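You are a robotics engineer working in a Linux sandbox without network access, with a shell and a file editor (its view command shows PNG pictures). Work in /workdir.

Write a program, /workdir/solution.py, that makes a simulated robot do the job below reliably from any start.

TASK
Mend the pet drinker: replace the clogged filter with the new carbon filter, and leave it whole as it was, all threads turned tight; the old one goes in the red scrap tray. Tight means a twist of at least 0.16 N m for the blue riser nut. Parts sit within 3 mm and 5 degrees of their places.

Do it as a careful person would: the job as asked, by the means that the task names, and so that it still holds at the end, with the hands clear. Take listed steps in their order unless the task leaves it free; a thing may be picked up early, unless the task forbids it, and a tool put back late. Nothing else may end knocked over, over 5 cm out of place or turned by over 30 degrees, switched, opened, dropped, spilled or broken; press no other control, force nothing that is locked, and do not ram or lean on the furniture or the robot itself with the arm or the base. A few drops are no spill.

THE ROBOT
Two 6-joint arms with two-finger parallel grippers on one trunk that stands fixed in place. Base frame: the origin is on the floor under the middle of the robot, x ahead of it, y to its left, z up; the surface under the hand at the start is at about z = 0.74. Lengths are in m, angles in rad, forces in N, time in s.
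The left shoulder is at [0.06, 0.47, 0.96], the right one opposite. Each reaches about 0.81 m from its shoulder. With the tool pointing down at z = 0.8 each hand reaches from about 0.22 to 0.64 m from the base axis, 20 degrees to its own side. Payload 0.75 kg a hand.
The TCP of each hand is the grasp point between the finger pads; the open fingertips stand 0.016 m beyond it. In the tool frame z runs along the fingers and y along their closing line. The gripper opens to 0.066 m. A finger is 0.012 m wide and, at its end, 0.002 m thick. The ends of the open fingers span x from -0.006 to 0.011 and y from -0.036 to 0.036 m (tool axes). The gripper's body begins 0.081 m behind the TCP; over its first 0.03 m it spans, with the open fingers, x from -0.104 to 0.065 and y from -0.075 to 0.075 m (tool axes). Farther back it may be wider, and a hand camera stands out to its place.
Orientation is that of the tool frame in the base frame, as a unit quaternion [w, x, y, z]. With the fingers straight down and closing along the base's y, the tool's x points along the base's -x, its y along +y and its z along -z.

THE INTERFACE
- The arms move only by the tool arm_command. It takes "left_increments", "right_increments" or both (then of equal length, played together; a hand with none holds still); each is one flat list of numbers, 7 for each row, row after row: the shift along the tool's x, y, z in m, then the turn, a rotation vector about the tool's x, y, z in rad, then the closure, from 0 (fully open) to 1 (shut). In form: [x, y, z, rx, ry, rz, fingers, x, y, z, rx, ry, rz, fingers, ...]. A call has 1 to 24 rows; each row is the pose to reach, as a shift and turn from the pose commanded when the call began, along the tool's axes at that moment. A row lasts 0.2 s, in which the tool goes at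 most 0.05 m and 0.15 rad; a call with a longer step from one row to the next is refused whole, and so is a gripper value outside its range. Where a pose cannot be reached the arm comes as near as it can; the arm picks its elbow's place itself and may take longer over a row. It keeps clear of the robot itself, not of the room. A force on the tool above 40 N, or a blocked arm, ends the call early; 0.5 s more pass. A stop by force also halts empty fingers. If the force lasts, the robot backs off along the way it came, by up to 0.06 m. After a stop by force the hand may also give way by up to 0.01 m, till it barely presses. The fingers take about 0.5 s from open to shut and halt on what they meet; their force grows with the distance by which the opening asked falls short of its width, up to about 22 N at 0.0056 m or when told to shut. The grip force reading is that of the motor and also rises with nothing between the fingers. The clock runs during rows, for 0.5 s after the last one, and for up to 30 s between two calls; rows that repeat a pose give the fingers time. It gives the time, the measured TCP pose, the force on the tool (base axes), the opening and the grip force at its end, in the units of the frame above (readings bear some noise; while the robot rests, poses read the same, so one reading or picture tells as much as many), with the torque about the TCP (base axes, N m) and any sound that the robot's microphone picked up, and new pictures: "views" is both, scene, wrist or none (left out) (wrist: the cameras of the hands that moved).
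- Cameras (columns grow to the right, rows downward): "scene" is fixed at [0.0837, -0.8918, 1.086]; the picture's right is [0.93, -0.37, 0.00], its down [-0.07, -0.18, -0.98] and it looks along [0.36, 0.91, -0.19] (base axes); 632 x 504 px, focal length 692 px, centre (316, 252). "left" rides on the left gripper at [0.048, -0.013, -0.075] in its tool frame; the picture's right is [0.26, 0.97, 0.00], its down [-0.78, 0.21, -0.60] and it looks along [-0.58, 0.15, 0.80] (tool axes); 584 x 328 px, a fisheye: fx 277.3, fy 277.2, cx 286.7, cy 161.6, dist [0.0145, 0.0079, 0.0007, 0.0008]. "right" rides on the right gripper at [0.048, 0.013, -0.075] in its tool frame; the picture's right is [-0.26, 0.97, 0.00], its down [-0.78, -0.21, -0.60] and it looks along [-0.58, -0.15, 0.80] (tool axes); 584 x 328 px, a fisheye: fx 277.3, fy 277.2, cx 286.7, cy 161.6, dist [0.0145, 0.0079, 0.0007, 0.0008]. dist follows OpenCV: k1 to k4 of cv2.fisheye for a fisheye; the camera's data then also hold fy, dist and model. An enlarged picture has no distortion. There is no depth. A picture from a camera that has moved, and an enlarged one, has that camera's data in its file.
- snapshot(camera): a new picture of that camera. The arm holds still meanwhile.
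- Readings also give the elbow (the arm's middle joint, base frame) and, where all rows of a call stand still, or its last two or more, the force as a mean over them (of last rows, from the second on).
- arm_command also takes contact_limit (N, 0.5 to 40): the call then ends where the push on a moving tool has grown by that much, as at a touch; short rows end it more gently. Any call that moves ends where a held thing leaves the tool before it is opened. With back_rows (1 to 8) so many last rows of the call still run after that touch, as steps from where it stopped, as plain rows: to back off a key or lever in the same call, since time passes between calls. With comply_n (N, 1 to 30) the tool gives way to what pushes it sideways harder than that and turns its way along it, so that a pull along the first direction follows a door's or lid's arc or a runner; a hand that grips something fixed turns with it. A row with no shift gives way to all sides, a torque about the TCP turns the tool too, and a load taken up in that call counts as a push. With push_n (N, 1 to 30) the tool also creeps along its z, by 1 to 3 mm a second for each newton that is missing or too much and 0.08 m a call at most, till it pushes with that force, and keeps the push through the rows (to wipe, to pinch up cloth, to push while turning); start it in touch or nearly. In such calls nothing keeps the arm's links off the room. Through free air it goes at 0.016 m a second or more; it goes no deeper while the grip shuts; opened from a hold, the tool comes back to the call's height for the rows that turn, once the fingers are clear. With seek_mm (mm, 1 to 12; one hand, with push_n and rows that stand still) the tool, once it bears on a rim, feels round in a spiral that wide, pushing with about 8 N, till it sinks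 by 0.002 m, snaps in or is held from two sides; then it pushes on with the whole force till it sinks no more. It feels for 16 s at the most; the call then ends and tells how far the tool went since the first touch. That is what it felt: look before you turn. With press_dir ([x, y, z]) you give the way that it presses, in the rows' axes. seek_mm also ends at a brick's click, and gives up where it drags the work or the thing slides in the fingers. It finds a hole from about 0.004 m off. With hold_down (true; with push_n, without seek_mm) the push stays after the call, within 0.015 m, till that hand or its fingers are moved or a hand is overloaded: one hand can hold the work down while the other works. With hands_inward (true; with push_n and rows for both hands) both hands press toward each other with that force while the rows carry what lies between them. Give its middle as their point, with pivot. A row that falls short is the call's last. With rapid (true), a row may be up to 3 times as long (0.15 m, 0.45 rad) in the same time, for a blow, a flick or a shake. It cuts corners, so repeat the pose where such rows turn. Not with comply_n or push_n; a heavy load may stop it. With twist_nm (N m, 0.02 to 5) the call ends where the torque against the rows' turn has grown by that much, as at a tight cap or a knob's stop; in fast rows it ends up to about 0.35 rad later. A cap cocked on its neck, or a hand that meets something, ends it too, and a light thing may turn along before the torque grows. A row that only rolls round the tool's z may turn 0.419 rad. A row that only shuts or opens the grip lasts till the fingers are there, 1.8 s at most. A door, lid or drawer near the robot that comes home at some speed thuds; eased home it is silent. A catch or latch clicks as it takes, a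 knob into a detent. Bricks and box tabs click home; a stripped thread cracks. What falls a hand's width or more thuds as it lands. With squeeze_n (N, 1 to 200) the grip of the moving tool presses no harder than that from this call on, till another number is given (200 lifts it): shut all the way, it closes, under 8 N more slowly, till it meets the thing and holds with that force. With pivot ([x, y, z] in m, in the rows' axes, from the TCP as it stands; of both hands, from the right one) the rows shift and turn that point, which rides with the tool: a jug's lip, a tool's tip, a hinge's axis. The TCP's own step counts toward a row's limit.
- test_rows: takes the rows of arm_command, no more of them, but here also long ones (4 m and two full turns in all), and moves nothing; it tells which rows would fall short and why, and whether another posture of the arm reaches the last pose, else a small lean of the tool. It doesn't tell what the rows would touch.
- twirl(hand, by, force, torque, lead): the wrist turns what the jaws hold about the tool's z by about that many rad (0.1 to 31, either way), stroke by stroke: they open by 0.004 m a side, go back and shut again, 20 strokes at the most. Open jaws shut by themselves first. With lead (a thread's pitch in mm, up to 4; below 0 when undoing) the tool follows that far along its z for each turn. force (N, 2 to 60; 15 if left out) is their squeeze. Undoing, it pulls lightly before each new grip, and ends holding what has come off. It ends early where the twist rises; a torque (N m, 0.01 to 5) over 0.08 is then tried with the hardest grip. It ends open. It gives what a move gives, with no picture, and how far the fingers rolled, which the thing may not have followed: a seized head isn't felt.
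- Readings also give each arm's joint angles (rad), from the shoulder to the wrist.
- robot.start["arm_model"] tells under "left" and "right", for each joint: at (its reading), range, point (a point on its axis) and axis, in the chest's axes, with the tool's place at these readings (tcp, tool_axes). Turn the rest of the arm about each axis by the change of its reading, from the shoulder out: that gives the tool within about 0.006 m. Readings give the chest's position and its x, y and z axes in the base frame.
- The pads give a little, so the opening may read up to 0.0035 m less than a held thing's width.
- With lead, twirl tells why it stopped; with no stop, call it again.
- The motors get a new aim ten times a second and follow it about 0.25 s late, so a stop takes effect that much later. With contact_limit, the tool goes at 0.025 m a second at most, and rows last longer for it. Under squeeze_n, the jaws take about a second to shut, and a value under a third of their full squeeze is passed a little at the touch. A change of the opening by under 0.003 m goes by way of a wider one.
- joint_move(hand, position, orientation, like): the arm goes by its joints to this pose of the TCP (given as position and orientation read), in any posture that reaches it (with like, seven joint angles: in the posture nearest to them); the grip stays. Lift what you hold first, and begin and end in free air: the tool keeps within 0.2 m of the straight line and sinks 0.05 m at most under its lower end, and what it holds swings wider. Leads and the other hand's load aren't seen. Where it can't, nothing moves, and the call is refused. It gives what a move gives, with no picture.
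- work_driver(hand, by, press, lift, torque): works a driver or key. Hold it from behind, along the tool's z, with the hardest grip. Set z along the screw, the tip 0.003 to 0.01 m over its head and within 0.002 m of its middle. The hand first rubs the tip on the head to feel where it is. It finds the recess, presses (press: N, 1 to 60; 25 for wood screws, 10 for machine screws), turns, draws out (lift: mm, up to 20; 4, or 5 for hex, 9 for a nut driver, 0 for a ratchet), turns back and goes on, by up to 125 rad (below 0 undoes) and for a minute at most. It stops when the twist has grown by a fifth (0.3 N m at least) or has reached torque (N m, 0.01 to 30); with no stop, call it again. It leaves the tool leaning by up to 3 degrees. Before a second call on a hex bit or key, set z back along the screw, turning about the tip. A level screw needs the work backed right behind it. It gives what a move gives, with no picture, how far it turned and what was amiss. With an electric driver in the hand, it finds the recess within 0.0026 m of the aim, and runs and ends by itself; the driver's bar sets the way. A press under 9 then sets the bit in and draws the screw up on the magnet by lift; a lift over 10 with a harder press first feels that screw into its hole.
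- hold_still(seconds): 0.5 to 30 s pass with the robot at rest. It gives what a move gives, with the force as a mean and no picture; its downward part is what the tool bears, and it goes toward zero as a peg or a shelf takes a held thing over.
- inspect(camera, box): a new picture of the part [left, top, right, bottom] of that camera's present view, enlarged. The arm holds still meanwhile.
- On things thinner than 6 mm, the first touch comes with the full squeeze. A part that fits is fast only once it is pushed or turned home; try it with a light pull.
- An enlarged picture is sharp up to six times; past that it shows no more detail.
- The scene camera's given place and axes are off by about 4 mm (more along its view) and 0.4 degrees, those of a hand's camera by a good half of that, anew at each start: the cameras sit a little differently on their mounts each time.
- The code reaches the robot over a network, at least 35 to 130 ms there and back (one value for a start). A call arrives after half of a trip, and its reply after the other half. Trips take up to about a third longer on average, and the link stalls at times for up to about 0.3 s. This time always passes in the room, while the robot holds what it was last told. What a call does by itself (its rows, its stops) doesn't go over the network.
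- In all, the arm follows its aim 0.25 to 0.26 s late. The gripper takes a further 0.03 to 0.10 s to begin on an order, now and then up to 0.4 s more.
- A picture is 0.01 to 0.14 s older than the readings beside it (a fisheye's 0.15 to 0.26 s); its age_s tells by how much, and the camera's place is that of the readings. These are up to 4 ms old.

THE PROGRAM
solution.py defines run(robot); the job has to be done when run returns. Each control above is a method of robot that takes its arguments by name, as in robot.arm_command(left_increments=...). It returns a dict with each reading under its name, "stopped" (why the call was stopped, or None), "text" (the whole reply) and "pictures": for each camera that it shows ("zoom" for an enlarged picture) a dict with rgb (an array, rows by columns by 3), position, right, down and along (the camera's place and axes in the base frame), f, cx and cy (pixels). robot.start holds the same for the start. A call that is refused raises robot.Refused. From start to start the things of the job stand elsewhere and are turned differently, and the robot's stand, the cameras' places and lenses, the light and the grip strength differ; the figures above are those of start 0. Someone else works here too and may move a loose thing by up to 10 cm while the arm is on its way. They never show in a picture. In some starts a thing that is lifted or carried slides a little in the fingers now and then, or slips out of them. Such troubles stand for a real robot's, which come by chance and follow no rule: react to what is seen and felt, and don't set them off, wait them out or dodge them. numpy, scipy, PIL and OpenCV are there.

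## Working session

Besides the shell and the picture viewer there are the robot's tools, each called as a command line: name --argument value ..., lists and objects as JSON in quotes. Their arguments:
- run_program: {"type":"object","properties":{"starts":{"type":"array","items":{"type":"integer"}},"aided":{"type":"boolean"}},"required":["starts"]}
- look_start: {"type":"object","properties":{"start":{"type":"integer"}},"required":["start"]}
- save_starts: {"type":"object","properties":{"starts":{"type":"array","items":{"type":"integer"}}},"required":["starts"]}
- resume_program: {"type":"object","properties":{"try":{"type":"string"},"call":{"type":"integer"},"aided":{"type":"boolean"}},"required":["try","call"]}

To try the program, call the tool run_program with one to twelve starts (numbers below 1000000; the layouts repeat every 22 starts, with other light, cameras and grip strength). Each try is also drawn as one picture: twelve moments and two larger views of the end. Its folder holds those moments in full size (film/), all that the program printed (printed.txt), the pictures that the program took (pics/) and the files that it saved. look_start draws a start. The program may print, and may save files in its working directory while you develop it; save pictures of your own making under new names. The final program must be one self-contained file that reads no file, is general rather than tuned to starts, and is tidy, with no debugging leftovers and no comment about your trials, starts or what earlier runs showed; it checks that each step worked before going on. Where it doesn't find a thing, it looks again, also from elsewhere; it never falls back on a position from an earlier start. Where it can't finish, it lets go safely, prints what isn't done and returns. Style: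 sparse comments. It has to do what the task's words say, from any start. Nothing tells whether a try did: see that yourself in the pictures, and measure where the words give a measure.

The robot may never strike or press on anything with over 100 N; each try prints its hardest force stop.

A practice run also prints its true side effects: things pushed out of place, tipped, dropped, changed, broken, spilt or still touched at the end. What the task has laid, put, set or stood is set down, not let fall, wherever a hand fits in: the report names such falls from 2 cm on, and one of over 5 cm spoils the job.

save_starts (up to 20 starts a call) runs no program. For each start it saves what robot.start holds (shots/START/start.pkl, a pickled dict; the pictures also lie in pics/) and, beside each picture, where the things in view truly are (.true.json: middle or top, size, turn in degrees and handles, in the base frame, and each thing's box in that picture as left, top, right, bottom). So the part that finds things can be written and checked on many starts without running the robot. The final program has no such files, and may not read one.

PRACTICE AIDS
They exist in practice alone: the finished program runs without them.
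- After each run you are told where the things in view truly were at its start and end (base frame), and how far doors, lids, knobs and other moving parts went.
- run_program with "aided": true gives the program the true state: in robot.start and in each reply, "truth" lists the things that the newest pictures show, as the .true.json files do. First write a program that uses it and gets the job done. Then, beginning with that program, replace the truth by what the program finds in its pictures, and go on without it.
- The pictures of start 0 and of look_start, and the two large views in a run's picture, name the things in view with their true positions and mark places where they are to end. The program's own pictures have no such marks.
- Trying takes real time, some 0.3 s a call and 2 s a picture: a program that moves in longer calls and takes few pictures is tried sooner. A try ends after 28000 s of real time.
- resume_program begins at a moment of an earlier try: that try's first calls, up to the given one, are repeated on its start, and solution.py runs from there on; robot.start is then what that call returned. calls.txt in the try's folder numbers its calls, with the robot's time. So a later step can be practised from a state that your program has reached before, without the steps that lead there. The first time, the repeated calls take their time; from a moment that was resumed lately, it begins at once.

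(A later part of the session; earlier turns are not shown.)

```bash
cd /workdir && cp solution.py my/final_029.py && cp -r src my/src_029 && sed -n 1,420p solution.py
```

```text
"""Mends the pet drinker: takes it apart, swaps the filter and puts it together again."""
from contextlib import suppress
from itertools import chain, islice

import cv2
import numpy as np
from scipy.ndimage import map_coordinates, maximum_filter1d
from scipy.optimize import least_squares
from scipy.spatial.transform import Rotation

MM = 1e-3
UP = np.array([0.0, 0.0, 1.0])
DOWN = np.diag([-1.0, 1.0, -1.0])
TIP = 16 * MM
FULL_OPENING = 66 * MM
CLOSE_UP, WIDE = [150, 0, 430, 240], [110, 0, 470, 230]


class Trouble(Exception):
    """The job cannot go on."""


class Setback(Trouble):
    """A step went wrong and may be tried again."""


class Slip(Setback):
    """The held part has left the fingers."""


def rot(vector):
    return Rotation.from_rotvec(vector).as_matrix()


def rotvec(matrix):
    return Rotation.from_matrix(matrix).as_rotvec()


def orthonormal(matrix):
    u, _, v = np.linalg.svd(matrix)
    return u @ v


def wrap(angle, period=2 * np.pi):
    return (angle + period / 2) % period - period / 2


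def flat(a, b):
    return float(np.hypot(a[0] - b[0], a[1] - b[1]))


def at(place, z):
    return np.array([place[0], place[1], z])


def circle(radius, z, count=48, phase=0.0):
    a = phase + np.arange(count) * 2 * np.pi / count
    return np.c_[radius * np.cos(a), radius * np.sin(a), np.full(count, z)]


def camera_axes(picture):
    return orthonormal(np.array([picture['right'], picture['down'], picture['along']]).T)


class View:
    """A picture together with the pose of its camera."""

    def __init__(self, picture, R=None, t=None):
        self.rgb = np.asarray(picture['rgb'])
        self.R = camera_axes(picture) if R is None else R
        self.t = np.array(picture['position']) if t is None else t
        self.f = np.array([picture['f'], picture.get('fy', picture['f'])])
        self.c = np.array([picture['cx'], picture['cy']])
        self.dist = picture.get('dist')
        self.smooth = cv2.GaussianBlur(self.rgb.astype(np.float32), (0, 0), 0.7)
        self.grey = cv2.cvtColor(self.rgb, cv2.COLOR_RGB2GRAY).astype(np.float32)
        self.clear = np.pad(np.ones(np.array(self.grey.shape) - 8, np.uint8), 4)

    def _stretch(self, theta):
        return 1 + sum(k * theta ** (2 * i + 2) for i, k in enumerate(self.dist))

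    def project(self, points):
        X = (np.asarray(points) - self.t) @ self.R
        if self.dist is None:
            return X[..., :2] / np.maximum(X[..., 2:], 1e-4) * self.f + self.c
        r = np.linalg.norm(X[..., :2], axis=-1, keepdims=True) + 1e-12
        theta = np.arctan2(r, X[..., 2:])
        return X[..., :2] / r * theta * self._stretch(theta) * self.f + self.c

    def on_level(self, uv, z):
        xy = (np.asarray(uv, float) - self.c) / self.f
        if self.dist is not None:
            d = theta = np.linalg.norm(xy, axis=-1, keepdims=True) + 1e-12
            for _ in range(8):
                theta = d / self._stretch(theta)
            xy = xy / d * np.tan(np.minimum(theta, 1.5))
        ray = np.concatenate([xy, np.ones_like(xy[..., :1])], -1) @ self.R.T
        return self.t + ray * (z - self.t[2]) / np.minimum(ray[..., 2:], -1e-3)

    def hide(self, corners):
        hull = cv2.convexHull(np.clip(self.project(corners), -9000, 9000).astype(np.int32))
        cv2.fillConvexPoly(self.clear, hull, 0)
        cv2.polylines(self.clear, [hull], True, 0, 13)

    def shows(self, uv):
        return sample(self.clear, uv) > 0

    def scale(self, point):
        """Pixels to the metre at that point."""
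        return self.f[0] / np.linalg.norm(point - self.t)


def sample(image, uv):
    return map_coordinates(image, [uv[..., 1], uv[..., 0]], order=1, mode='nearest')


def find_edges(image, uv, normals, reach):
    """The offset and the strength of the steepest fall (in colour: change) of the image along each normal."""
    steps = np.arange(-reach - 1.5, reach + 1.51, 0.5)
    lines = uv[:, None] + steps[None, :, None] * normals[:, None]
    profile = np.array([sample(channel, lines) for channel in cv2.split(image)])
    fall = profile[..., :-4] - profile[..., 4:]
    fall = fall[0] if len(fall) == 1 else np.linalg.norm(fall, axis=0)
    steps = steps[2:-2]
    k = np.argmax((fall * (1 - 0.4 * (steps / reach) ** 2))[:, 1:-1], axis=1) + 1
    a, b, c = (fall[np.arange(len(k)), k + i] for i in (-1, 0, 1))
    return steps[k] + 0.5 * np.clip(0.5 * (c - a) / np.maximum(2 * b - a - c, 1e-6), -1, 1), b


def unit_normals(tangents):
    n = np.c_[tangents[:, 1], -tangents[:, 0]]
    return n / (np.linalg.norm(n, axis=1, keepdims=True) + 1e-9)


JOINTS = [0, 1, 3, 4, 5, 6]
PLAY = np.array([4, 10.5, 7, 1.2, 2.3, 4.5]) * 1e-3
# Outline of the fingertips in the left hand's camera, from each finger's inner face, in mm.
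FINGER_EDGES = {
    -1: [((10.25, -7.3, 3.6), (10.25, -3.3, 7.3)), ((7.0, 0, 16), (-0.2, 0, 16)), ((-1.9, 0, 14), (-3.45, 0, -3))],
    1: [((10.25, 2.6, 7.6), (10.25, 7.3, 4.15)), ((-0.2, 0, 16), (7.0, 0, 16)), ((-5.15, 0, -1.5), (-2.05, 0, 14))],
}
FINGER_HULL = np.array([(9, 0, 16), (-2, 0, 16), (10.5, 0, 10), (10.5, 36, -23), (-7, 0, -40), (-7, 30, -50)]) * MM


def hand_points(opening):
    """Points on the underside of the hand, in the tool frame."""
    body = [(x, y, -81) for x in np.linspace(-104, 65, 9) for y in np.linspace(-75, 75, 8)]
    camera = [(x, y, -68) for x in (40, 65) for y in (-25, 0, 25)]
    fingers = [(x, side * (opening / MM / 2 + 3 + min(42, 0.68 * up)), 16 - up)
               for x in (-6, 11) for side in (-1, 1) for up in range(0, 90, 10)]
    return np.array(body + camera + fingers + [(0, 0, 16)]) * MM


def yaw_of(R):
    return float(np.arctan2(-R[0, 1], R[1, 1]))


def posture(yaw=0.0, lean=0.0):
    """The tool pointing down, turned by yaw, with its fingers leaning forward."""
    return rot([0, 0, yaw]) @ rot([0, -lean, 0]) @ DOWN


class Arm:
    """One arm, moved in corrected coordinates and with the joints' friction allowed for."""

    def __init__(self, robot, side):
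        self.robot, self.side = robot, side
        start = robot.start
        model = start['arm_model'][side]
        chest = np.array(start['chest position'])
        self.zero = np.array(model['at'])[JOINTS]
        self.limits = np.array(model['range'])[JOINTS]
        self.points = np.array(model['point'])[JOINTS] + chest
        self.axes = np.array(model['axis'])[JOINTS]
        self.axes /= np.linalg.norm(self.axes, axis=1, keepdims=True)
        self.home = np.array(model['tcp']) + chest, orthonormal(np.array(model['tool_axes']).T)
        self.shoulder = self.points[1]
        self.turn_error, self.shift_error = np.eye(3), np.zeros(3)
        self.closure, self.held, self.foot, self.mounted, self.told = 0.0, None, None, False, ''
        self.read(start)
        self.aim = self.q.copy()
        picture = start['pictures'][side]
        self.camera_R = self.read_R.T @ camera_axes(picture)
        self.camera_t = self.read_R.T @ (picture['position'] - self.read_p)
        self.lens = View(picture, self.camera_R, self.camera_t)

    def read(self, reply):
        self.stopped = reply['stopped']
        self.told += reply['text']
        self.q = np.array(reply[self.side + '_joint angles'])[JOINTS]
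        self.read_p = np.array(reply[self.side + '_position'])
        self.read_R = Rotation.from_quat(np.roll(reply[self.side + '_orientation'], -1)).as_matrix()
        self.opening = reply[self.side + '_opening']
        self.push, self.twist = reply[self.side + '_ft_force'][2], reply[self.side + '_ft_torque'][2]

    @property
    def p(self):
        return self.read_p + self.shift_error

    @property
    def R(self):
        return self.turn_error @ self.read_R

    @property
    def yaw(self):
        return yaw_of(self.R)

    @property
    def load(self):
        """Where the foot of the held part is."""
        return self.p + self.R @ self.foot

    def forward(self, q):
        R, t, axes, points = np.eye(3), np.zeros(3), [], []
        for axis, point, turn in zip(self.axes, self.points, rot(self.axes * (q - self.zero)[:, None])):
            axes.append(R @ axis)
            points.append(R @ point + t)
            t, R = t + R @ (point - turn @ point), R @ turn
        p = R @ self.home[0] + t
        return p, R @ self.home[1], np.r_[np.cross(axes, p - np.array(points)).T, np.array(axes).T]

    def joints_for(self, p, R, q):
        p, R = p - self.shift_error, self.turn_error.T @ R
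        low, high = self.limits[:, 0] + 0.03, self.limits[:, 1] - 0.03
        low[2] = 0.25
        weight = np.array([1, 1, 1, 0.1, 0.1, 0.1])
        for _ in range(25):
            p1, R1, J = self.forward(q)
            error, J = np.r_[p - p1, rotvec(R @ R1.T)] * weight, J * weight[:, None]
            if np.abs(error).max() < 2e-5:
                break
            damped = J.T @ J + 2e-5 * np.eye(6)
            step = np.linalg.solve(damped, J.T @ error)
            stuck = ((q <= low) & (step < 0)) | ((q >= high) & (step > 0))
            step = np.linalg.solve(damped + np.diag(1e3 * stuck), J.T @ error)
            q = np.clip(q + step * min(1, 0.3 / np.abs(step).max()), low, high)
        return q

    def reaches(self, p, R):
        q = self.joints_for(p, R, self.zero)
        p1, R1, _ = self.forward(q)
        short, askew = np.linalg.norm([p1 + self.shift_error - p, rotvec(self.turn_error @ R1 @ R.T)], axis=1)
        return q[2] > 0.5 and short < MM and askew < 0.01

    def command(self, rows, **options):
        self.read(self.robot.arm_command(**{self.side + '_increments': [float(x) for x in np.ravel(rows)]}, **options))
        if self.stopped:
            self.aim = self.q.copy()
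        if self.held and (self.opening < self.held.hub - 6 * MM or 'left the tool' in (self.stopped or '')):
            part, self.held = self.held, None
            raise Slip(f'the {part.name} slipped out of the fingers')

    def send(self, aims, closure=None, **options):
        """Plays joint aims as rows of arm_command."""
        self.closure = self.closure if closure is None else closure
        for first in range(0, len(aims), 24):
            p0, R0, _ = self.forward(self.aim)
            poses = [self.forward(q) for q in aims[first:first + 24]]
            self.aim = aims[first:first + 24][-1].copy()
            self.command([[*(R0.T @ (p - p0)), *rotvec(R0.T @ R), self.closure] for p, R, _ in poses], **options)
            if self.stopped:
                return

    def follow(self, path, closure=None, touching=False, **options):
        """Runs along joint positions; each joint's aim leads it by its friction."""
        before, last, aim = self.q.copy(), self.q, self.aim.copy()
        way, aims = np.zeros(6), []
        for q in path:
            going = np.abs(q - last) > 7e-4
            way = np.where(going, np.sign(q - last), way)
            last = np.where(going, q, last)
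            goal = np.where(way == 0, aim, last + way * PLAY)
            (p0, R0, _), (p1, R1, _) = self.forward(aim), self.forward(goal)
            count = int(max(np.linalg.norm(p1 - p0) / 0.045, np.linalg.norm(rotvec(R1 @ R0.T)) / 0.14)) + 1
            aims += [aim + (goal - aim) * (k + 1) / count for k in range(count)]
            aim = goal
        self.send(aims + [aim], closure, **options)
        if touching:
            return
        if self.stopped:
            raise Setback(f'the {self.side} hand met something')
        moved = (self.q - before) * way > 2.5e-3
        likely = np.where(moved, self.q + way * PLAY, np.clip(self.aim, self.q - PLAY, self.q + PLAY))
        self.aim += (likely - self.aim) * (0.9 if np.abs(last - before).max() > 0.1 else 0.6)

    def move(self, *poses, step=0.03, **options):
        """Goes along straight lines through the poses."""
        q, path = self.q, []
        p0, R0, _ = self.forward(q)
        offset = p0 - self.read_p
        p0, R0 = self.p, self.turn_error @ R0
        for p1, R1 in poses:
            turn = rotvec(R1 @ R0.T)
            count = int(max(np.linalg.norm(p1 - p0) / step, np.linalg.norm(turn) / 0.12)) + 1
            for k in np.arange(1, count + 1) / count:
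                q = self.joints_for(p0 + (p1 - p0) * k + offset, rot(turn * k) @ R0, q)
                path.append(q)
            p0, R0 = p1, R1
        self.follow(path, **options)

    def settle(self, p, R, across=MM, height=1.5 * MM):
        """Small corrections, for which the hand may lean a little."""
        weight = 1 / np.array([0.3 * MM, 0.3 * MM, 0.5 * height, 0.015, 0.015, 0.01])
        firmness = np.diag(1 / np.array([3e-3, 3e-3, 3e-3, 0.01, 0.015, 0.05]) ** 2)
        for _ in range(4):
            error = np.r_[p - self.p, rotvec(R @ self.R.T)]
            if np.hypot(*error[:2]) < across and abs(error[2]) < height and np.abs(error[3:]).max() < 0.025:
                return
            error[2] *= abs(error[2]) > height
            if np.linalg.norm(error[:3]) > 4 * MM or np.abs(error[3:]).max() > 0.04:
                self.move((self.p + error[:3], R))
                continue
            J = self.forward(self.q)[2] * weight[:, None]
            self.follow([self.q + 0.8 * np.linalg.solve(J.T @ J + firmness, J.T @ (error * weight))])

    def lower(self, place, firm=4.0, beyond=2 * MM, **options):
        """Lowers the held part's foot to the place, or until it bears on something. Tells whether it bears."""
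        R, z = self.R, place[2]
        for _ in range(4):
            self.move((at(place, z - beyond) - R @ self.foot, R), step=0.003 + (self.load[2] - z) / 12, touching=True, **options)
            if self.push > firm or self.stopped:
                return True
            if self.load[2] < place[2]:
                break
            z -= max(self.load[2] - place[2], 1.5 * MM)
        return False

    def circle_down(self, place, radius):
        """Lowers the held part's foot to the place while the wrist moves it round in small circles."""
        q, foot = self.q, self.R @ self.foot
        p, R, J = self.forward(q)
        wrist = (J[:3] + np.cross(J[3:].T, foot).T)[:2, 3:5]
        path = []
        for k, z in enumerate(np.linspace(self.load[2], place[2], 24)[1:], 1):
            q = self.joints_for(at(place, z) - foot + p - self.read_p, self.turn_error @ R, q)
            sway = np.linalg.solve(wrist, radius * np.array([np.cos(0.9 * k), np.sin(0.9 * k)]))
            path.append(q + np.r_[0, 0, 0, sway, 0] * (k < 23))
        self.follow(path, touching=True)

    def roll(self, angle, rise=0.0, step=0.3, **options):
        """Turns the wrist alone, anticlockwise as seen from above."""
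        count = int(abs(angle) / step) + 1
        p, R, _ = self.forward(self.aim)
        self.aim = self.joints_for(p + self.shift_error - R[:, 2] * rise, self.turn_error @ R, self.aim)
        self.aim[5] += angle
        shares = np.r_[np.arange(1, count + 1) / count, 1]
        self.command([[0, 0, -rise * k, 0, 0, -angle * k, self.closure] for k in shares], **options)

    def set_jaws(self, opening):
        self.held = None
        self.send([self.aim], float(np.clip(1 - opening / FULL_OPENING, 0, 1)))

    def grasp(self, part):
        self.set_jaws(0)
        if abs(self.opening - part.hub) > 3 * MM:
            raise Setback(f'the fingers did not close on the {part.name}')
        self.held = part

    def view_of(self, picture):
        view = View(picture, self.R @ self.camera_R, self.p + self.R @ self.camera_t)
        for sign in (-1, 1):
            view.hide(self.p + (FINGER_HULL + [0, self.opening / 2, 0]) * [1, sign, 1] @ self.R.T)
        return view

    def picture(self, box):
        if self.q[2] < 0.55:  # A nearly straight arm takes a moment to come to rest.
            self.read(self.robot.hold_still(seconds=1.2))
        reply = self.robot.inspect(camera=self.side, box=[int(x) for x in box])
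        self.told += reply['text']
        return reply['pictures']['zoom']

    def look(self, toward=None):
        box = np.array(WIDE)
        if toward is not None:
            column = self.lens.project(self.R.T @ (toward - self.p))[0]
            box[[0, 2]] += int(np.clip(column - box[[0, 2]].mean(), -box[0], self.lens.grey.shape[1] - box[2]))
        return self.view_of(self.picture(box))

    def hide_load(self, view):
        view.hide(self.load + np.r_[circle(self.held.radius, 0), circle(self.held.radius, 0.7 * self.held.height)])
        return view

    def level(self, found, z):
        """Corrects the readings by a part that is known to lie level at the height z."""
        fix = rot(np.cross(found.axis, UP))
        p = self.p + fix @ (found.p - self.p)
        self.turn_error = fix @ self.turn_error
        self.shift_error[2] += z - p[2]
        return at(p, z)

    def find_mount(self):
        """Finds the camera's place on the hand from the open fingertips in its picture."""
        if self.mounted:
            return
        mirror = np.array([1, 1 if self.side == 'left' else -1, 1])
        view = View(self.picture(CLOSE_UP), self.camera_R, self.camera_t)
        points, ahead = [], []
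        for sign, edges in FINGER_EDGES.items():
            for a, b in np.array(edges) * MM + [0, sign * self.opening / 2, 0]:
                points += [(a + (b - a) * k) * mirror for k in np.linspace(0, 1, 10)]
                ahead += [(b - a) * mirror * 0.01] * 10
        points = np.array(points)
        normals = unit_normals(view.project(points + ahead) - view.project(points)) * mirror[1]
        dark = -np.log(cv2.GaussianBlur(view.grey, (0, 0), 0.8) + 60)
        shifts = np.mgrid[-11:11.1:0.7, -9:9.1:0.7, -14:14.1:1.4].reshape(3, -1).T * MM
        uv = view.project(points - shifts[:, None])
        shift = shifts[np.argmax((sample(dark, uv - 3 * normals) - sample(dark, uv + 3 * normals)).sum(1))]
        for reach in (5, 3):
            uv = view.project(points - shift)
            offsets, strength = find_edges(-view.grey, uv, normals, reach)
            good = strength > 12
            if good.mean() < 0.7:
                return
            found = uv + offsets[:, None] * normals
            fit = least_squares(lambda s: ((view.project(points - s * MM) - found) * normals).sum(1)[good],
                                shift / MM, loss='soft_l1', f_scale=0.5)
            shift = fit.x * MM
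        if np.median(np.abs(fit.fun)) < 1.2:
            self.camera_t, self.mounted = self.camera_t + shift, True
```

```bash
cd /workdir && sed -n 420,860p solution.py
```

```text
BOARD, RISER_TOP = 0.749, 0.895
ROUND = np.arange(96) * np.pi / 48
LOBED = 1 + 0.074 * np.cos(8 * ROUND)
SQUARE = (np.cos(ROUND + np.pi / 4) ** 12 + np.sin(ROUND + np.pi / 4) ** 12) ** (-1 / 12)


def tint(*weights):
    return lambda rgb: rgb @ np.array(weights, np.float32) / (rgb.sum(-1) + 40)


ORANGE, GREEN, BLUE, RED = tint(1, 0, -1), tint(-0.5, 1, -0.5), tint(-1, 0, 1), tint(1, -1, 0)


def whiteness(rgb):
    return 0.5 * np.log(cv2.morphologyEx(rgb.min(-1), cv2.MORPH_CLOSE, np.ones((5, 5), np.uint8)) + 60)


class Part:
    """A thing's shape. Lengths are given in mm and heights count from its foot.

    profile: radius and height of the rings that make its outline; swell: their shape, if not round
    marks: radius, height and number of each ring of dark marks; fold: how often its look repeats in a turn
    hub: width where it is gripped; tips: height of the fingertips then
    hollow: radius within its rim; mouth: height of its bore's lower end
    """

    def __init__(self, name, radius, height, seat=BOARD, hollow=0, hub=0, tips=0, mouth=0, fold=0,
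                 colour=None, edge=None, profile=(), swell=1, pattern=0, upright=5, marks=(), mark_size=0):
        self.name, self.seat, self.fold, self.upright = name, seat, fold, upright
        self.colour, self.edge = colour, edge or colour
        self.radius, self.height, self.hollow, self.hub, self.tips, self.mouth, self.pattern, self.mark_size = (
            np.array([radius, height, hollow, hub, tips, mouth, pattern, mark_size]) * MM)
        self.marks = [(r * MM, z * MM, count) for r, z, count in marks]
        self.rings = np.array([circle(r * MM * swell, z * MM, 96) for r, z in profile])


CAP = Part('cap', 11, 17, 0.888, hub=21, tips=3, upright=200, colour=ORANGE, profile=[(11, 0), (11, 12.5), (9.8, 14.3), (5, 16.3)])
LEAF = Part('leaf', 31, 14, 0.873, hub=23, tips=9.5, fold=8, colour=GREEN, profile=[(29, 0), (29, 3)], swell=LOBED, pattern=29)
NUT = Part('nut', 17, 13, 0.860, hub=32, tips=3, upright=200, colour=BLUE, profile=[(16.6, 0), (16.6, 12.5)])
DISH = Part('dish', 87, 17, 0.843, hollow=76, hub=27, tips=8, fold=24, marks=[(66.6, 3, 24)], mark_size=8)
SIEVE = Part('sieve', 62, 22, 0.821, hub=25, tips=14, mouth=8, fold=6, mark_size=5,
             marks=[(22, 9, 12), (30, 8.3, 18), (38, 7.5, 24), (46, 6.5, 30)])
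OLD = Part('clogged filter', 55, 22, 0.807, hub=25, tips=13.5, fold=6, colour=ORANGE, edge=whiteness,
           profile=[(55, 0), (55, 10)], pattern=49)
NEW = Part('new filter', 55, 22, 0.807, hub=25, tips=13.5, fold=6, colour=whiteness, profile=[(55, 0), (55, 10)], pattern=35)
TANK = Part('tank', 85, 85, upright=500, colour=BLUE, profile=[(83, 3), (85, 85)])
TRAY = Part('tray', 90, 30, fold=4, upright=300, colour=RED, profile=[(70, 0), (71, 30)], swell=SQUARE, pattern=84)


class Sighting:
    """Where a part's foot is, and how the part is turned."""

    def __init__(self, x, support):
        self.p, self.yaw, self.support = np.array(x[:3]), x[5], support
        self.axis = rot([x[3], x[4], 0])[:, 2]
        self.tilt = float(np.degrees(np.arccos(min(1.0, self.axis[2]))))


def placed(points, x):
    return points @ (rot([x[3], x[4], 0]) @ rot([0, 0, x[5]])).T + x[:3]


def refine(misses, x, pull):
    """Least squares in which large misses count for little."""
    for _ in range(3):
        weight = 1 / np.hypot(1, misses(x) / max(0.7, 1.5 * np.median(np.abs(misses(x)))))
        x = least_squares(lambda y: np.r_[misses(y) * weight, pull(y)], x, x_scale=[1, 1, 1, 20, 20, 20], max_nfev=3).x
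    return x


def dark_spots(view, size):
    """Middles of the dark marks narrower than size pixels on a lighter ground."""
    k = int(size) // 2 * 2 + 3
    grey = cv2.GaussianBlur(view.grey, (0, 0), 0.6)
    ground = cv2.morphologyEx(grey, cv2.MORPH_CLOSE, np.ones((k, k), np.uint8))
    depth = 1 - grey / (ground + 1)
    deepest = cv2.dilate(depth, np.ones((5, 5), np.uint8))
    dark = (depth > np.maximum(0.2, deepest / 2)) & (ground > 45)
    count, labels, stats, _ = cv2.connectedComponentsWithStats(dark.astype(np.uint8))
    spots = []
    for i in range(1, count):
        x, y, w, h, area = stats[i]
        box = np.s_[max(y - 1, 0):y + h + 1, max(x - 1, 0):x + w + 1]
        if area < 3 + (size / 9) ** 2 or max(w, h) > 2 * k or not view.clear[box].all():
            continue
        weight = cv2.dilate((labels[box] == i).astype(np.uint8), np.ones((3, 3))) * np.clip(depth[box] - 0.1, 0, 1)
        rows, columns = np.indices(weight.shape)
        spots.append(np.array([(columns * weight).sum(), (rows * weight).sum()]) / weight.sum() + [x - 1, y - 1])
    return np.array(spots).reshape(-1, 2)


def fit_marks(view, part, spots, x):
    model = np.concatenate([circle(*ring) for ring in part.marks])
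    for tolerance in np.array([0.75, 0.5, 0.25, 0.12, 0.09]) * part.mark_size:
        uv = view.project(placed(model, x))
        gaps = np.linalg.norm(uv[:, None] - spots[None], axis=2)
        good = gaps.min(1) < tolerance * view.scale(x[:3]) + 0.3
        if good.sum() < 7 * len(part.marks):
            return None
        seen = spots[gaps.argmin(1)[good]]
        x = refine(lambda y: (view.project(placed(model[good], y)) - seen).ravel(), x, lambda y: y[3:5] * 2)
    around = placed(model[:, None] + circle(0.8 * part.mark_size, 0, 8), x)
    return Sighting(x, good.sum() / (view.shows(view.project(around)).all(1) | good).sum())


def see_marks(view, part, near, spread):
    """Sightings of a part by its rings of marks."""
    radius, height, _ = part.marks[-1]
    spots = dark_spots(view, part.mark_size * view.f[0] / max(view.t[2] - near[2], 0.07))
    spots = spots[np.linalg.norm(view.on_level(spots, near[2] + height)[:, :2] - near[:2], axis=1) < spread + part.radius]
    P = view.on_level(spots, near[2] + height)[:, :2]
    i, j = np.triu_indices(len(P), 1)
    length = np.linalg.norm(P[j] - P[i], axis=1)
    i, j, length = (a[(length > 0.6 * radius) & (length < 1.7 * radius)] for a in (i, j, length))
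    middle, across = (P[i] + P[j]) / 2, unit_normals(P[j] - P[i]) * np.sqrt(radius ** 2 - length ** 2 / 4)[:, None]
    centres = np.r_[middle + across, middle - across]
    centres = centres[np.linalg.norm(centres - near[:2], axis=1) < spread]
    centres = centres[::len(centres) // 3000 + 1]
    yaws = np.arange(24) * 2 * np.pi / part.fold / 24
    score = np.zeros((len(centres), len(yaws)))
    for radius, height, count in part.marks:
        d = view.on_level(spots, near[2] + height)[None, :, :2] - centres[:, None]
        off = (np.linalg.norm(d, axis=2) - radius) / (0.6 * part.mark_size)
        beat = np.exp(1j * count * np.arctan2(d[..., 1], d[..., 0]) - off ** 2).sum(1)
        score += (beat[:, None] * np.exp(-1j * count * yaws)).real
    for _ in range(6 if len(centres) else 0):
        k, turn = np.unravel_index(np.argmax(score), score.shape)
        yield fit_marks(view, part, spots, np.r_[centres[k], near[2], 0, 0, yaws[turn]])
        score[np.linalg.norm(centres - centres[k], axis=1) < 0.5 * part.mark_size] = -1


def likely_places(view, part, shade, near, spread):
    """Places where a round patch of the part's size and colour stands out, best first."""
    cell = part.radius / 8
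    steps = np.arange(-int(spread / cell) - 12, int(spread / cell) + 13) * cell
    grid = np.dstack([*np.meshgrid(steps, steps), np.full((len(steps),) * 2, part.rings[:2, 0, 2].max())]) + near
    uv = view.project(grid)
    seen = view.shows(uv).astype(np.float32)
    values = sample(shade, uv)
    plan = np.maximum(values - np.median(values[seen > 0] if seen.any() else 0), 0) * seen
    r = np.hypot(*np.mgrid[-12:13, -12:13])
    inner, outer = (cv2.filter2D(plan, -1, ring / ring.sum()) / (cv2.filter2D(seen, -1, ring / ring.sum()) + 0.2)
                    for ring in ((r > 4) & (r < 7.9), (r > 8.5) & (r < 11)))
    score = np.where(np.linalg.norm(grid[..., :2] - near[:2], axis=2) < spread, inner - outer, -1)
    peaks = (score == cv2.dilate(score, np.ones((5, 5)))) & (score > 0.03)
    return [at(p, near[2]) for p in grid[peaks][np.argsort(-score[peaks])[:5]]]


def pattern_yaw(view, part, shade, x):
    uv = view.project(placed(circle(part.pattern, part.rings[-1, 0, 2], 240), np.r_[x[:5], 0]))
    seen = view.shows(uv)
    values = sample(shade, uv) * seen
    beat = (values - values.sum() / max(seen.sum(), 1)) * seen * np.exp(1j * part.fold * np.arange(240) * np.pi / 120)
    return np.angle(beat.sum()) / part.fold


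def outline(view, part, x):
    """The part's points that make its outline in the picture, and the outline's normals."""
    rings = view.project(placed(part.rings, x))
    normals = unit_normals(np.roll(rings[0], 1, 0) - np.roll(rings[0], -1, 0))
    return part.rings[np.argmax((rings * normals).sum(-1), 0), np.arange(96)], normals


def best_match(view, part, shade, place):
    """The place nearby at which most of the outline falls on edges."""
    points, normals = outline(view, part, np.r_[place, 0, 0, 0])
    cell = part.radius / 24
    places = place + np.mgrid[-10:11, -10:11, 0:1].reshape(3, -1).T * cell
    uv, across = view.project(points + places[:, None]), normals * max(cell * view.scale(place), 1.5)
    fall = np.clip(sample(shade, uv - across) - sample(shade, uv + across), -0.06, 0.06)
    return places[np.argmax((fall * view.shows(uv)).sum(1))]


def fit_outline(view, part, shade, place):
    x = np.r_[place, 0, 0, 0]
    for step, reach in enumerate(np.array([3, 2, 1, 0.5, 0.4]) * (1.1 * MM + part.radius / 22)):
        if part.fold and step < 4:
            x[5] = pattern_yaw(view, part, shade, x)
        points, normals = outline(view, part, x)
        uv = view.project(placed(points, x))
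        offsets, strength = find_edges(shade, uv, normals, max(reach * view.scale(x[:3]), 2.5))
        found = uv + offsets[:, None] * normals
        found += find_edges(view.smooth, found, normals, 2)[0][:, None] * normals
        seen = view.shows(uv)
        good = seen & view.shows(found) & (strength > max(0.025, 0.3 * np.percentile(strength * seen, 80)))
        if good.sum() < 20:
            return None

        def misses(y):
            return ((view.project(placed(points, y)) - found) * normals).sum(1)[good]

        firm = np.array([150, *part.upright * np.ones(2)]) * (8 if step < 2 else 1)
        x = refine(misses, x, lambda y, yaw=x[5]: np.r_[(y[2:5] - [place[2], 0, 0]) * firm, y[5] - yaw])
    close = np.abs(misses(x)) < 0.7 + (0.7 * MM + part.radius / 200) * view.scale(x[:3])
    return Sighting(x, close.sum() / max(seen.sum(), 36))


def soiled(view, filter_seen):
    """Tells whether a filter's pad is browner than its white rim."""
    tints = []
    for ring in circle(48 * MM, 9 * MM), circle(53 * MM, 10 * MM):
        uv = view.project(filter_seen.p + ring @ rot(np.cross(UP, filter_seen.axis)).T)
        tints.append(np.median(sample(ORANGE(view.smooth), uv)[view.shows(uv)]))
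    return tints[0] - tints[1] > 0.06


def see_outline(view, part, near, spread):
    """Sightings of a part by its outline."""
    rgb = view.smooth
    edge = part.edge(rgb)
    places = [near] + likely_places(view, part, part.colour(rgb), near, spread)
    for place in chain(places, (best_match(view, part, edge, place) for place in places[:4])):
        found = fit_outline(view, part, edge, place)
        if found and 0.3 < found.support < 0.9:
            found = max(found, fit_outline(view, part, edge, at(found.p, near[2])) or found, key=lambda s: s.support)
        if found and part.edge is whiteness and soiled(view, found) != (part is OLD):
            continue
        yield found


def see(view, part, near, spread=0.015, rise=0.012):
    """The part within spread of near and within rise of that height, or None."""
    near, enough, best = np.array(near, float), 0.62 if spread < 0.05 or part.marks else 0.75, None
    for found in (see_marks if part.marks else see_outline)(view, part, near, spread):
        if found and found.support > enough and flat(found.p, near) < spread + 0.005 and abs(found.p[2] - near[2]) < rise:
            best, enough = found, found.support + 0.05
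            if enough > 0.9:
                break
    return best


# The drinker's board, and the places on it that are tried first, from the drinker's axis.
BOARD_SPAN = np.array([(-0.195, -0.4), (0.135, 0.4)])
HANDOVER = (-0.14, -0.08)
PLACES = {CAP: (-0.11, 0.33), LEAF: (-0.04, 0.345), NUT: (0.04, 0.345), DISH: (0.04, 0.21), SIEVE: (-0.128, 0.195)}
LEANS = np.radians([0, 10, 17, 24, 31])
HOVER = RISER_TOP + 0.04
TRAY_FLOOR = BOARD + 4 * MM
DISH_FLOOR = DISH.seat + 3 * MM
LEAD = 2 * MM / (2 * np.pi)
THREAD = 12 * MM
WRIST = 2.85
TIGHT = 0.26


class Job:
    def __init__(self, robot):
        self.robot = robot
        self.left, self.right = Arm(robot, 'left'), Arm(robot, 'right')
        self.stack, self.loose, self.yaws = [OLD, SIEVE, DISH, NUT, LEAF, CAP], {}, {}
        self.tank = self.middle = self.dish_yaw = self.busy = None
        self.tank_turn, self.doubted = 0.0, False
        self.to_do = [(self.remove, part) for part in self.stack[::-1]] + [(self.scrap, OLD)]
        self.to_do += [(self.fit, part) for part in (NEW, SIEVE, DISH, NUT, LEAF, CAP)] + [(self.scrap, OLD)]

    # Room to move

    def obstacles(self, but=None):
        """Everything on the board, as upright tubes: middle, inner radius, outer radius and top."""
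        places = [(part, place) for part, place in self.loose.items() if part is not but]
        things = []
        if self.tank is not None:
            places += [(part, at(self.tank, part.seat)) for part in self.stack + [TANK]]
            things += [(self.tank, 0, 7 * MM, RISER_TOP)]
        for part, place in places:
            things += [(place, part.hollow, part.radius, place[2] + part.height)]
            if part.hollow:
                things += [(place, 0, part.radius, place[2] + 3 * MM)]
                things += [(place, 0, part.hub / 2, place[2] + part.height * (part.hub > 0))]
        return things

    def lowest(self, points, p, gap, but=None):
        """The least height of the TCP over p at which these points, given from it, touch nothing."""
        z = BOARD - points[:, 2].min()
        for middle, inner, outer, top in self.obstacles(but):
            distance = np.linalg.norm(points[:, :2] + p[:2] - middle[:2], axis=1)
            over = (distance > inner - gap) & (distance < outer + gap)
            if over.any():
                z = max(z, top - points[over, 2].min())
        return z

    def rest(self, arm):
        side = np.sign(arm.shoulder[1])
        self.travel(arm, np.array([0.42, side * 0.45, 0.97]), posture())

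    def travel(self, arm, p, R):
        """Goes to the pose over everything in the way, and no higher than that takes."""
        other, self.busy = self.busy, None
        if other not in (None, arm):
            self.rest(other)
        self.busy = arm
        spin = UP * (yaw_of(R) - arm.yaw)
        tip = rotvec(rot(-spin) @ R @ arm.R.T)
        count = int(max(flat(arm.p, p) / 0.028, np.linalg.norm(spin + tip) / 0.11)) + 2
        poses = [(arm.p + (p - arm.p) * k, rot(spin * k) @ rot(tip * k) @ arm.R) for k in np.linspace(0, 1, count)]
        heights = []
        for p1, R1 in poses:
            points = hand_points(arm.opening if arm.held else FULL_OPENING) @ R1.T
            if arm.held:
                underside = np.concatenate([circle(arm.held.radius * k, 0, 24) for k in (0, 0.3, 0.65, 1)])
                points = np.r_[points, R1 @ arm.foot + underside]
            heights.append(max(self.lowest(points, p1, 0.02, arm.held) + 0.012, BOARD + 0.025 - points[:, 2].min()))
        heights = maximum_filter1d(heights, 3)
        heights[0], heights[-1] = max(heights[0], arm.p[2]), max(heights[-1], p[2])
        heights = np.minimum(np.maximum.accumulate(heights), np.maximum.accumulate(heights[::-1])[::-1])
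        heights = np.maximum(heights, [p1[2] for p1, _ in poses])
        poses = [(at(p1, z), R1) for (p1, R1), z in zip(poses, heights)]
        arm.move(poses[0], *poses, poses[-1], (p, R), step=0.035, closure=None if arm.held else 0)

    def grip_pose(self, part, place, R):
        lean = np.hypot(*R[:2, 2])
        return place + UP * (part.tips + (4 + 4 * lean) * MM) - R @ [8 * MM * lean, 0, TIP - 4 * MM]

    def hold(self, arm, part, place, lean=0.0, slack=0.0):
        """An orientation in which the hand can work on the part at that place, or None."""
        outward = np.arctan2(*(place - arm.shoulder)[1::-1])
        farther = rot(UP * outward)[:, 0] * slack
        for yaw in np.radians([0, 20, -20, 40, -40, 65, -65, 90, -90, 115, -115]) + (outward if lean else 0):
            R = posture(yaw, lean)
            p, points = self.grip_pose(part, place, R), hand_points(part.hub + 0.022) @ R.T
            if (abs(yaw) < 2.2 and self.lowest(points[points[:, 2] > 0], p, 0.008 + slack / 2, part) < p[2] - 0.004
                    and self.lowest(points, p, 0.001 + slack / 2, part) < p[2] + 0.004
                    and p[0] + points[:, 0].max() + slack < self.middle[0] + BOARD_SPAN[1, 0] + 0.06):
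                if np.hypot(*p[:2]) < 0.22 + slack or not all(arm.reaches(p + farther + UP * up, R) for up in (0, 0.05)):
                    return None
                if arm.joints_for(p - farther, R, arm.zero)[4] > 0.2:  # A straight wrist spins about.
                    return R
        return None

    def leans(self, arm, part, *places, slack=0.005):
        """The leans with which the hand can work at all these places, least first."""
        return (lean for lean in LEANS if all(self.hold(arm, part, place, lean, slack) is not None for place in places))

    def serves(self, arm, part, place, slack=0.005):
        """The lean with which that hand can take the part from there to where it belongs, or None."""
        if arm is self.left:
            return None if self.hold(arm, part, place, 0, slack) is None else 0.0
        tray = self.loose.pop(TRAY)
        lean = next(self.leans(arm, part, place, at(tray, TRAY_FLOOR), slack=slack), None)
        self.loose[TRAY] = tray
        return lean

    def free_spot(self, part, arm, lean=0.0, taker=None):
        """A place where this hand can put the part down and from which the taker can carry on."""
        low, high = self.middle + BOARD_SPAN + np.array([[1], [-1]]) * (0.35 * part.radius + 0.01)
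        grid = np.mgrid[low[0]:high[0]:0.005, low[1]:high[1]:0.005].reshape(2, -1).T
        for hand in arm, taker or arm:
            grid = grid[np.linalg.norm(grid - hand.shoulder[:2], axis=1) < (0.575 if hand is self.left else 0.635)]
        wish = self.middle + (PLACES.get(part, HANDOVER) if taker is not self.right else HANDOVER)
        grid = grid[np.argsort(np.linalg.norm(grid - wish, axis=1))]
        gaps = np.min([np.linalg.norm(grid - middle[:2], axis=1) - radius for middle, _, radius, _ in self.obstacles(part)], axis=0)
        for gap in 0.014, 0.008:
            spots = grid[gaps > part.radius + gap]
            while len(spots):
                spot = at(spots[0], BOARD)
                if (self.hold(arm, part, spot, lean, 0.01) is not None
                        and (not taker or self.serves(taker, part, spot, 0.012) is not None)):
                    return spot
                spots = spots[np.linalg.norm(spots - spots[0], axis=1) > 0.012]
        return None

    # Looking

    def sight(self, view, part, near, spread=0.015, rise=0.012):
        if part in self.stack and part is not CAP:
            view.hide(at(self.tank, 0) + np.r_[circle(7 * MM, part.seat + part.height), circle(7 * MM, RISER_TOP)])
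        found = see(view, part, near, spread, rise)
        return found if found and found.p[0] < self.middle[0] + BOARD_SPAN[1, 0] + 0.03 else None

    def search(self, part, hint, levels=(BOARD,)):
        """Looks over the board from place to place, beginning at the hint."""
        places = self.middle + np.array([(x, y) for x in (-0.15, -0.02, 0.1) for y in np.arange(-0.36, 0.4, 0.18)])
        order = np.linalg.norm(places - hint[:2], axis=1) + (places[:, 1] * hint[1] < 0)
        for place in [hint[:2], *places[np.argsort(order)]]:
            arm = min(self.left, self.right, key=lambda a: flat(place, a.shoulder))
            out = place - [0.04, 0] - arm.shoulder[:2]
            p = arm.shoulder[:2] + out * min(1, 0.52 / np.linalg.norm(out))
            self.travel(arm, at(p * max(1, 0.25 / np.linalg.norm(p)), 0.95), posture())
            view = arm.look(toward=at(place, BOARD))
            for z in levels:
                near, spread = (place, 0.2) if z == BOARD else (self.tank, TANK.radius)
                found = self.sight(view, part, at(near, z), spread, 0.03)
                if found:
                    return at(found.p, z)
        raise Trouble(f'the {part.name} is nowhere to be seen')

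    def see_tank(self, view, spread=0.015):
        """Measures where the drinker stands, by its dish if that is on. Tells whether it was seen."""
        dish = DISH not in self.loose and self.sight(view, DISH, at(self.tank, DISH.seat), spread, 0.015)
        found = dish or DISH not in self.stack and self.sight(view, TANK, at(self.tank, BOARD), spread, 0.015)
        if dish and self.dish_yaw is not None:
            self.tank_turn += wrap(dish.yaw - self.dish_yaw, 2 * np.pi / DISH.fold)
        if found:
            self.tank, self.dish_yaw = found.p[:2], dish.yaw if dish else None
        return bool(found)

    def over_tank(self):
        """Takes the empty left hand over the riser and measures its place from there."""
        arm = self.left
        for _ in range(5):
            if flat(arm.p, self.tank) > 4 * MM or abs(arm.p[2] - HOVER) > 0.008 or abs(arm.yaw) > 0.1 or arm.closure:
                self.travel(arm, at(self.tank, HOVER), posture())
            view = arm.look()
            if not self.see_tank(view, 0.12):
                self.tank = self.search(TANK, self.tank)[:2]
            elif flat(arm.p, self.tank) < 6 * MM:
                return view
        raise Trouble('the drinker cannot be made out')

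    def over(self, arm, part, lean=0.0):
        """Takes the empty hand over a loose part and measures its place from there."""
        for _ in range(6):
            place = self.loose[part]
            R = self.hold(arm, part, place, lean)
            if R is None:
                raise Setback(f'the {part.name} has to be reached in another way')
            self.travel(arm, self.grip_pose(part, place, R) + UP * 0.04, R)
            arm.find_mount()
            view = arm.look()
            found = self.sight(view, part, place, 0.04, 0.02) or self.sight(view, part, place, 0.12, 0.02)
            if not found:
                arm.move((arm.p + UP * 0.05, R))
                found = self.sight(arm.look(), part, place, 0.14, 0.02)
                if found:
                    self.loose[part] = at(found.p, place[2])
                else:
                    self.locate(part)
                if part in self.stack:
                    raise Setback(f'the {part.name} is on the riser')
                continue
            if arm is self.right and part.edge is whiteness and place[2] == BOARD and found.tilt < 9:
                self.loose[part] = arm.level(found, BOARD)
                if found.tilt < 1.5 and flat(found.p, place) < 0.012:
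                    return self.loose[part], R
                continue
            self.loose[part] = at(found.p, place[2])
            if flat(found.p, place) < 0.012:
                height = np.clip(found.p[2], place[2] - 0.012, place[2] + (0.02 if part.fold else 1.5 * MM))
                return at(found.p, height), rot(np.cross(UP, found.axis) * (part.fold > 0 and found.tilt > 3)) @ R
```

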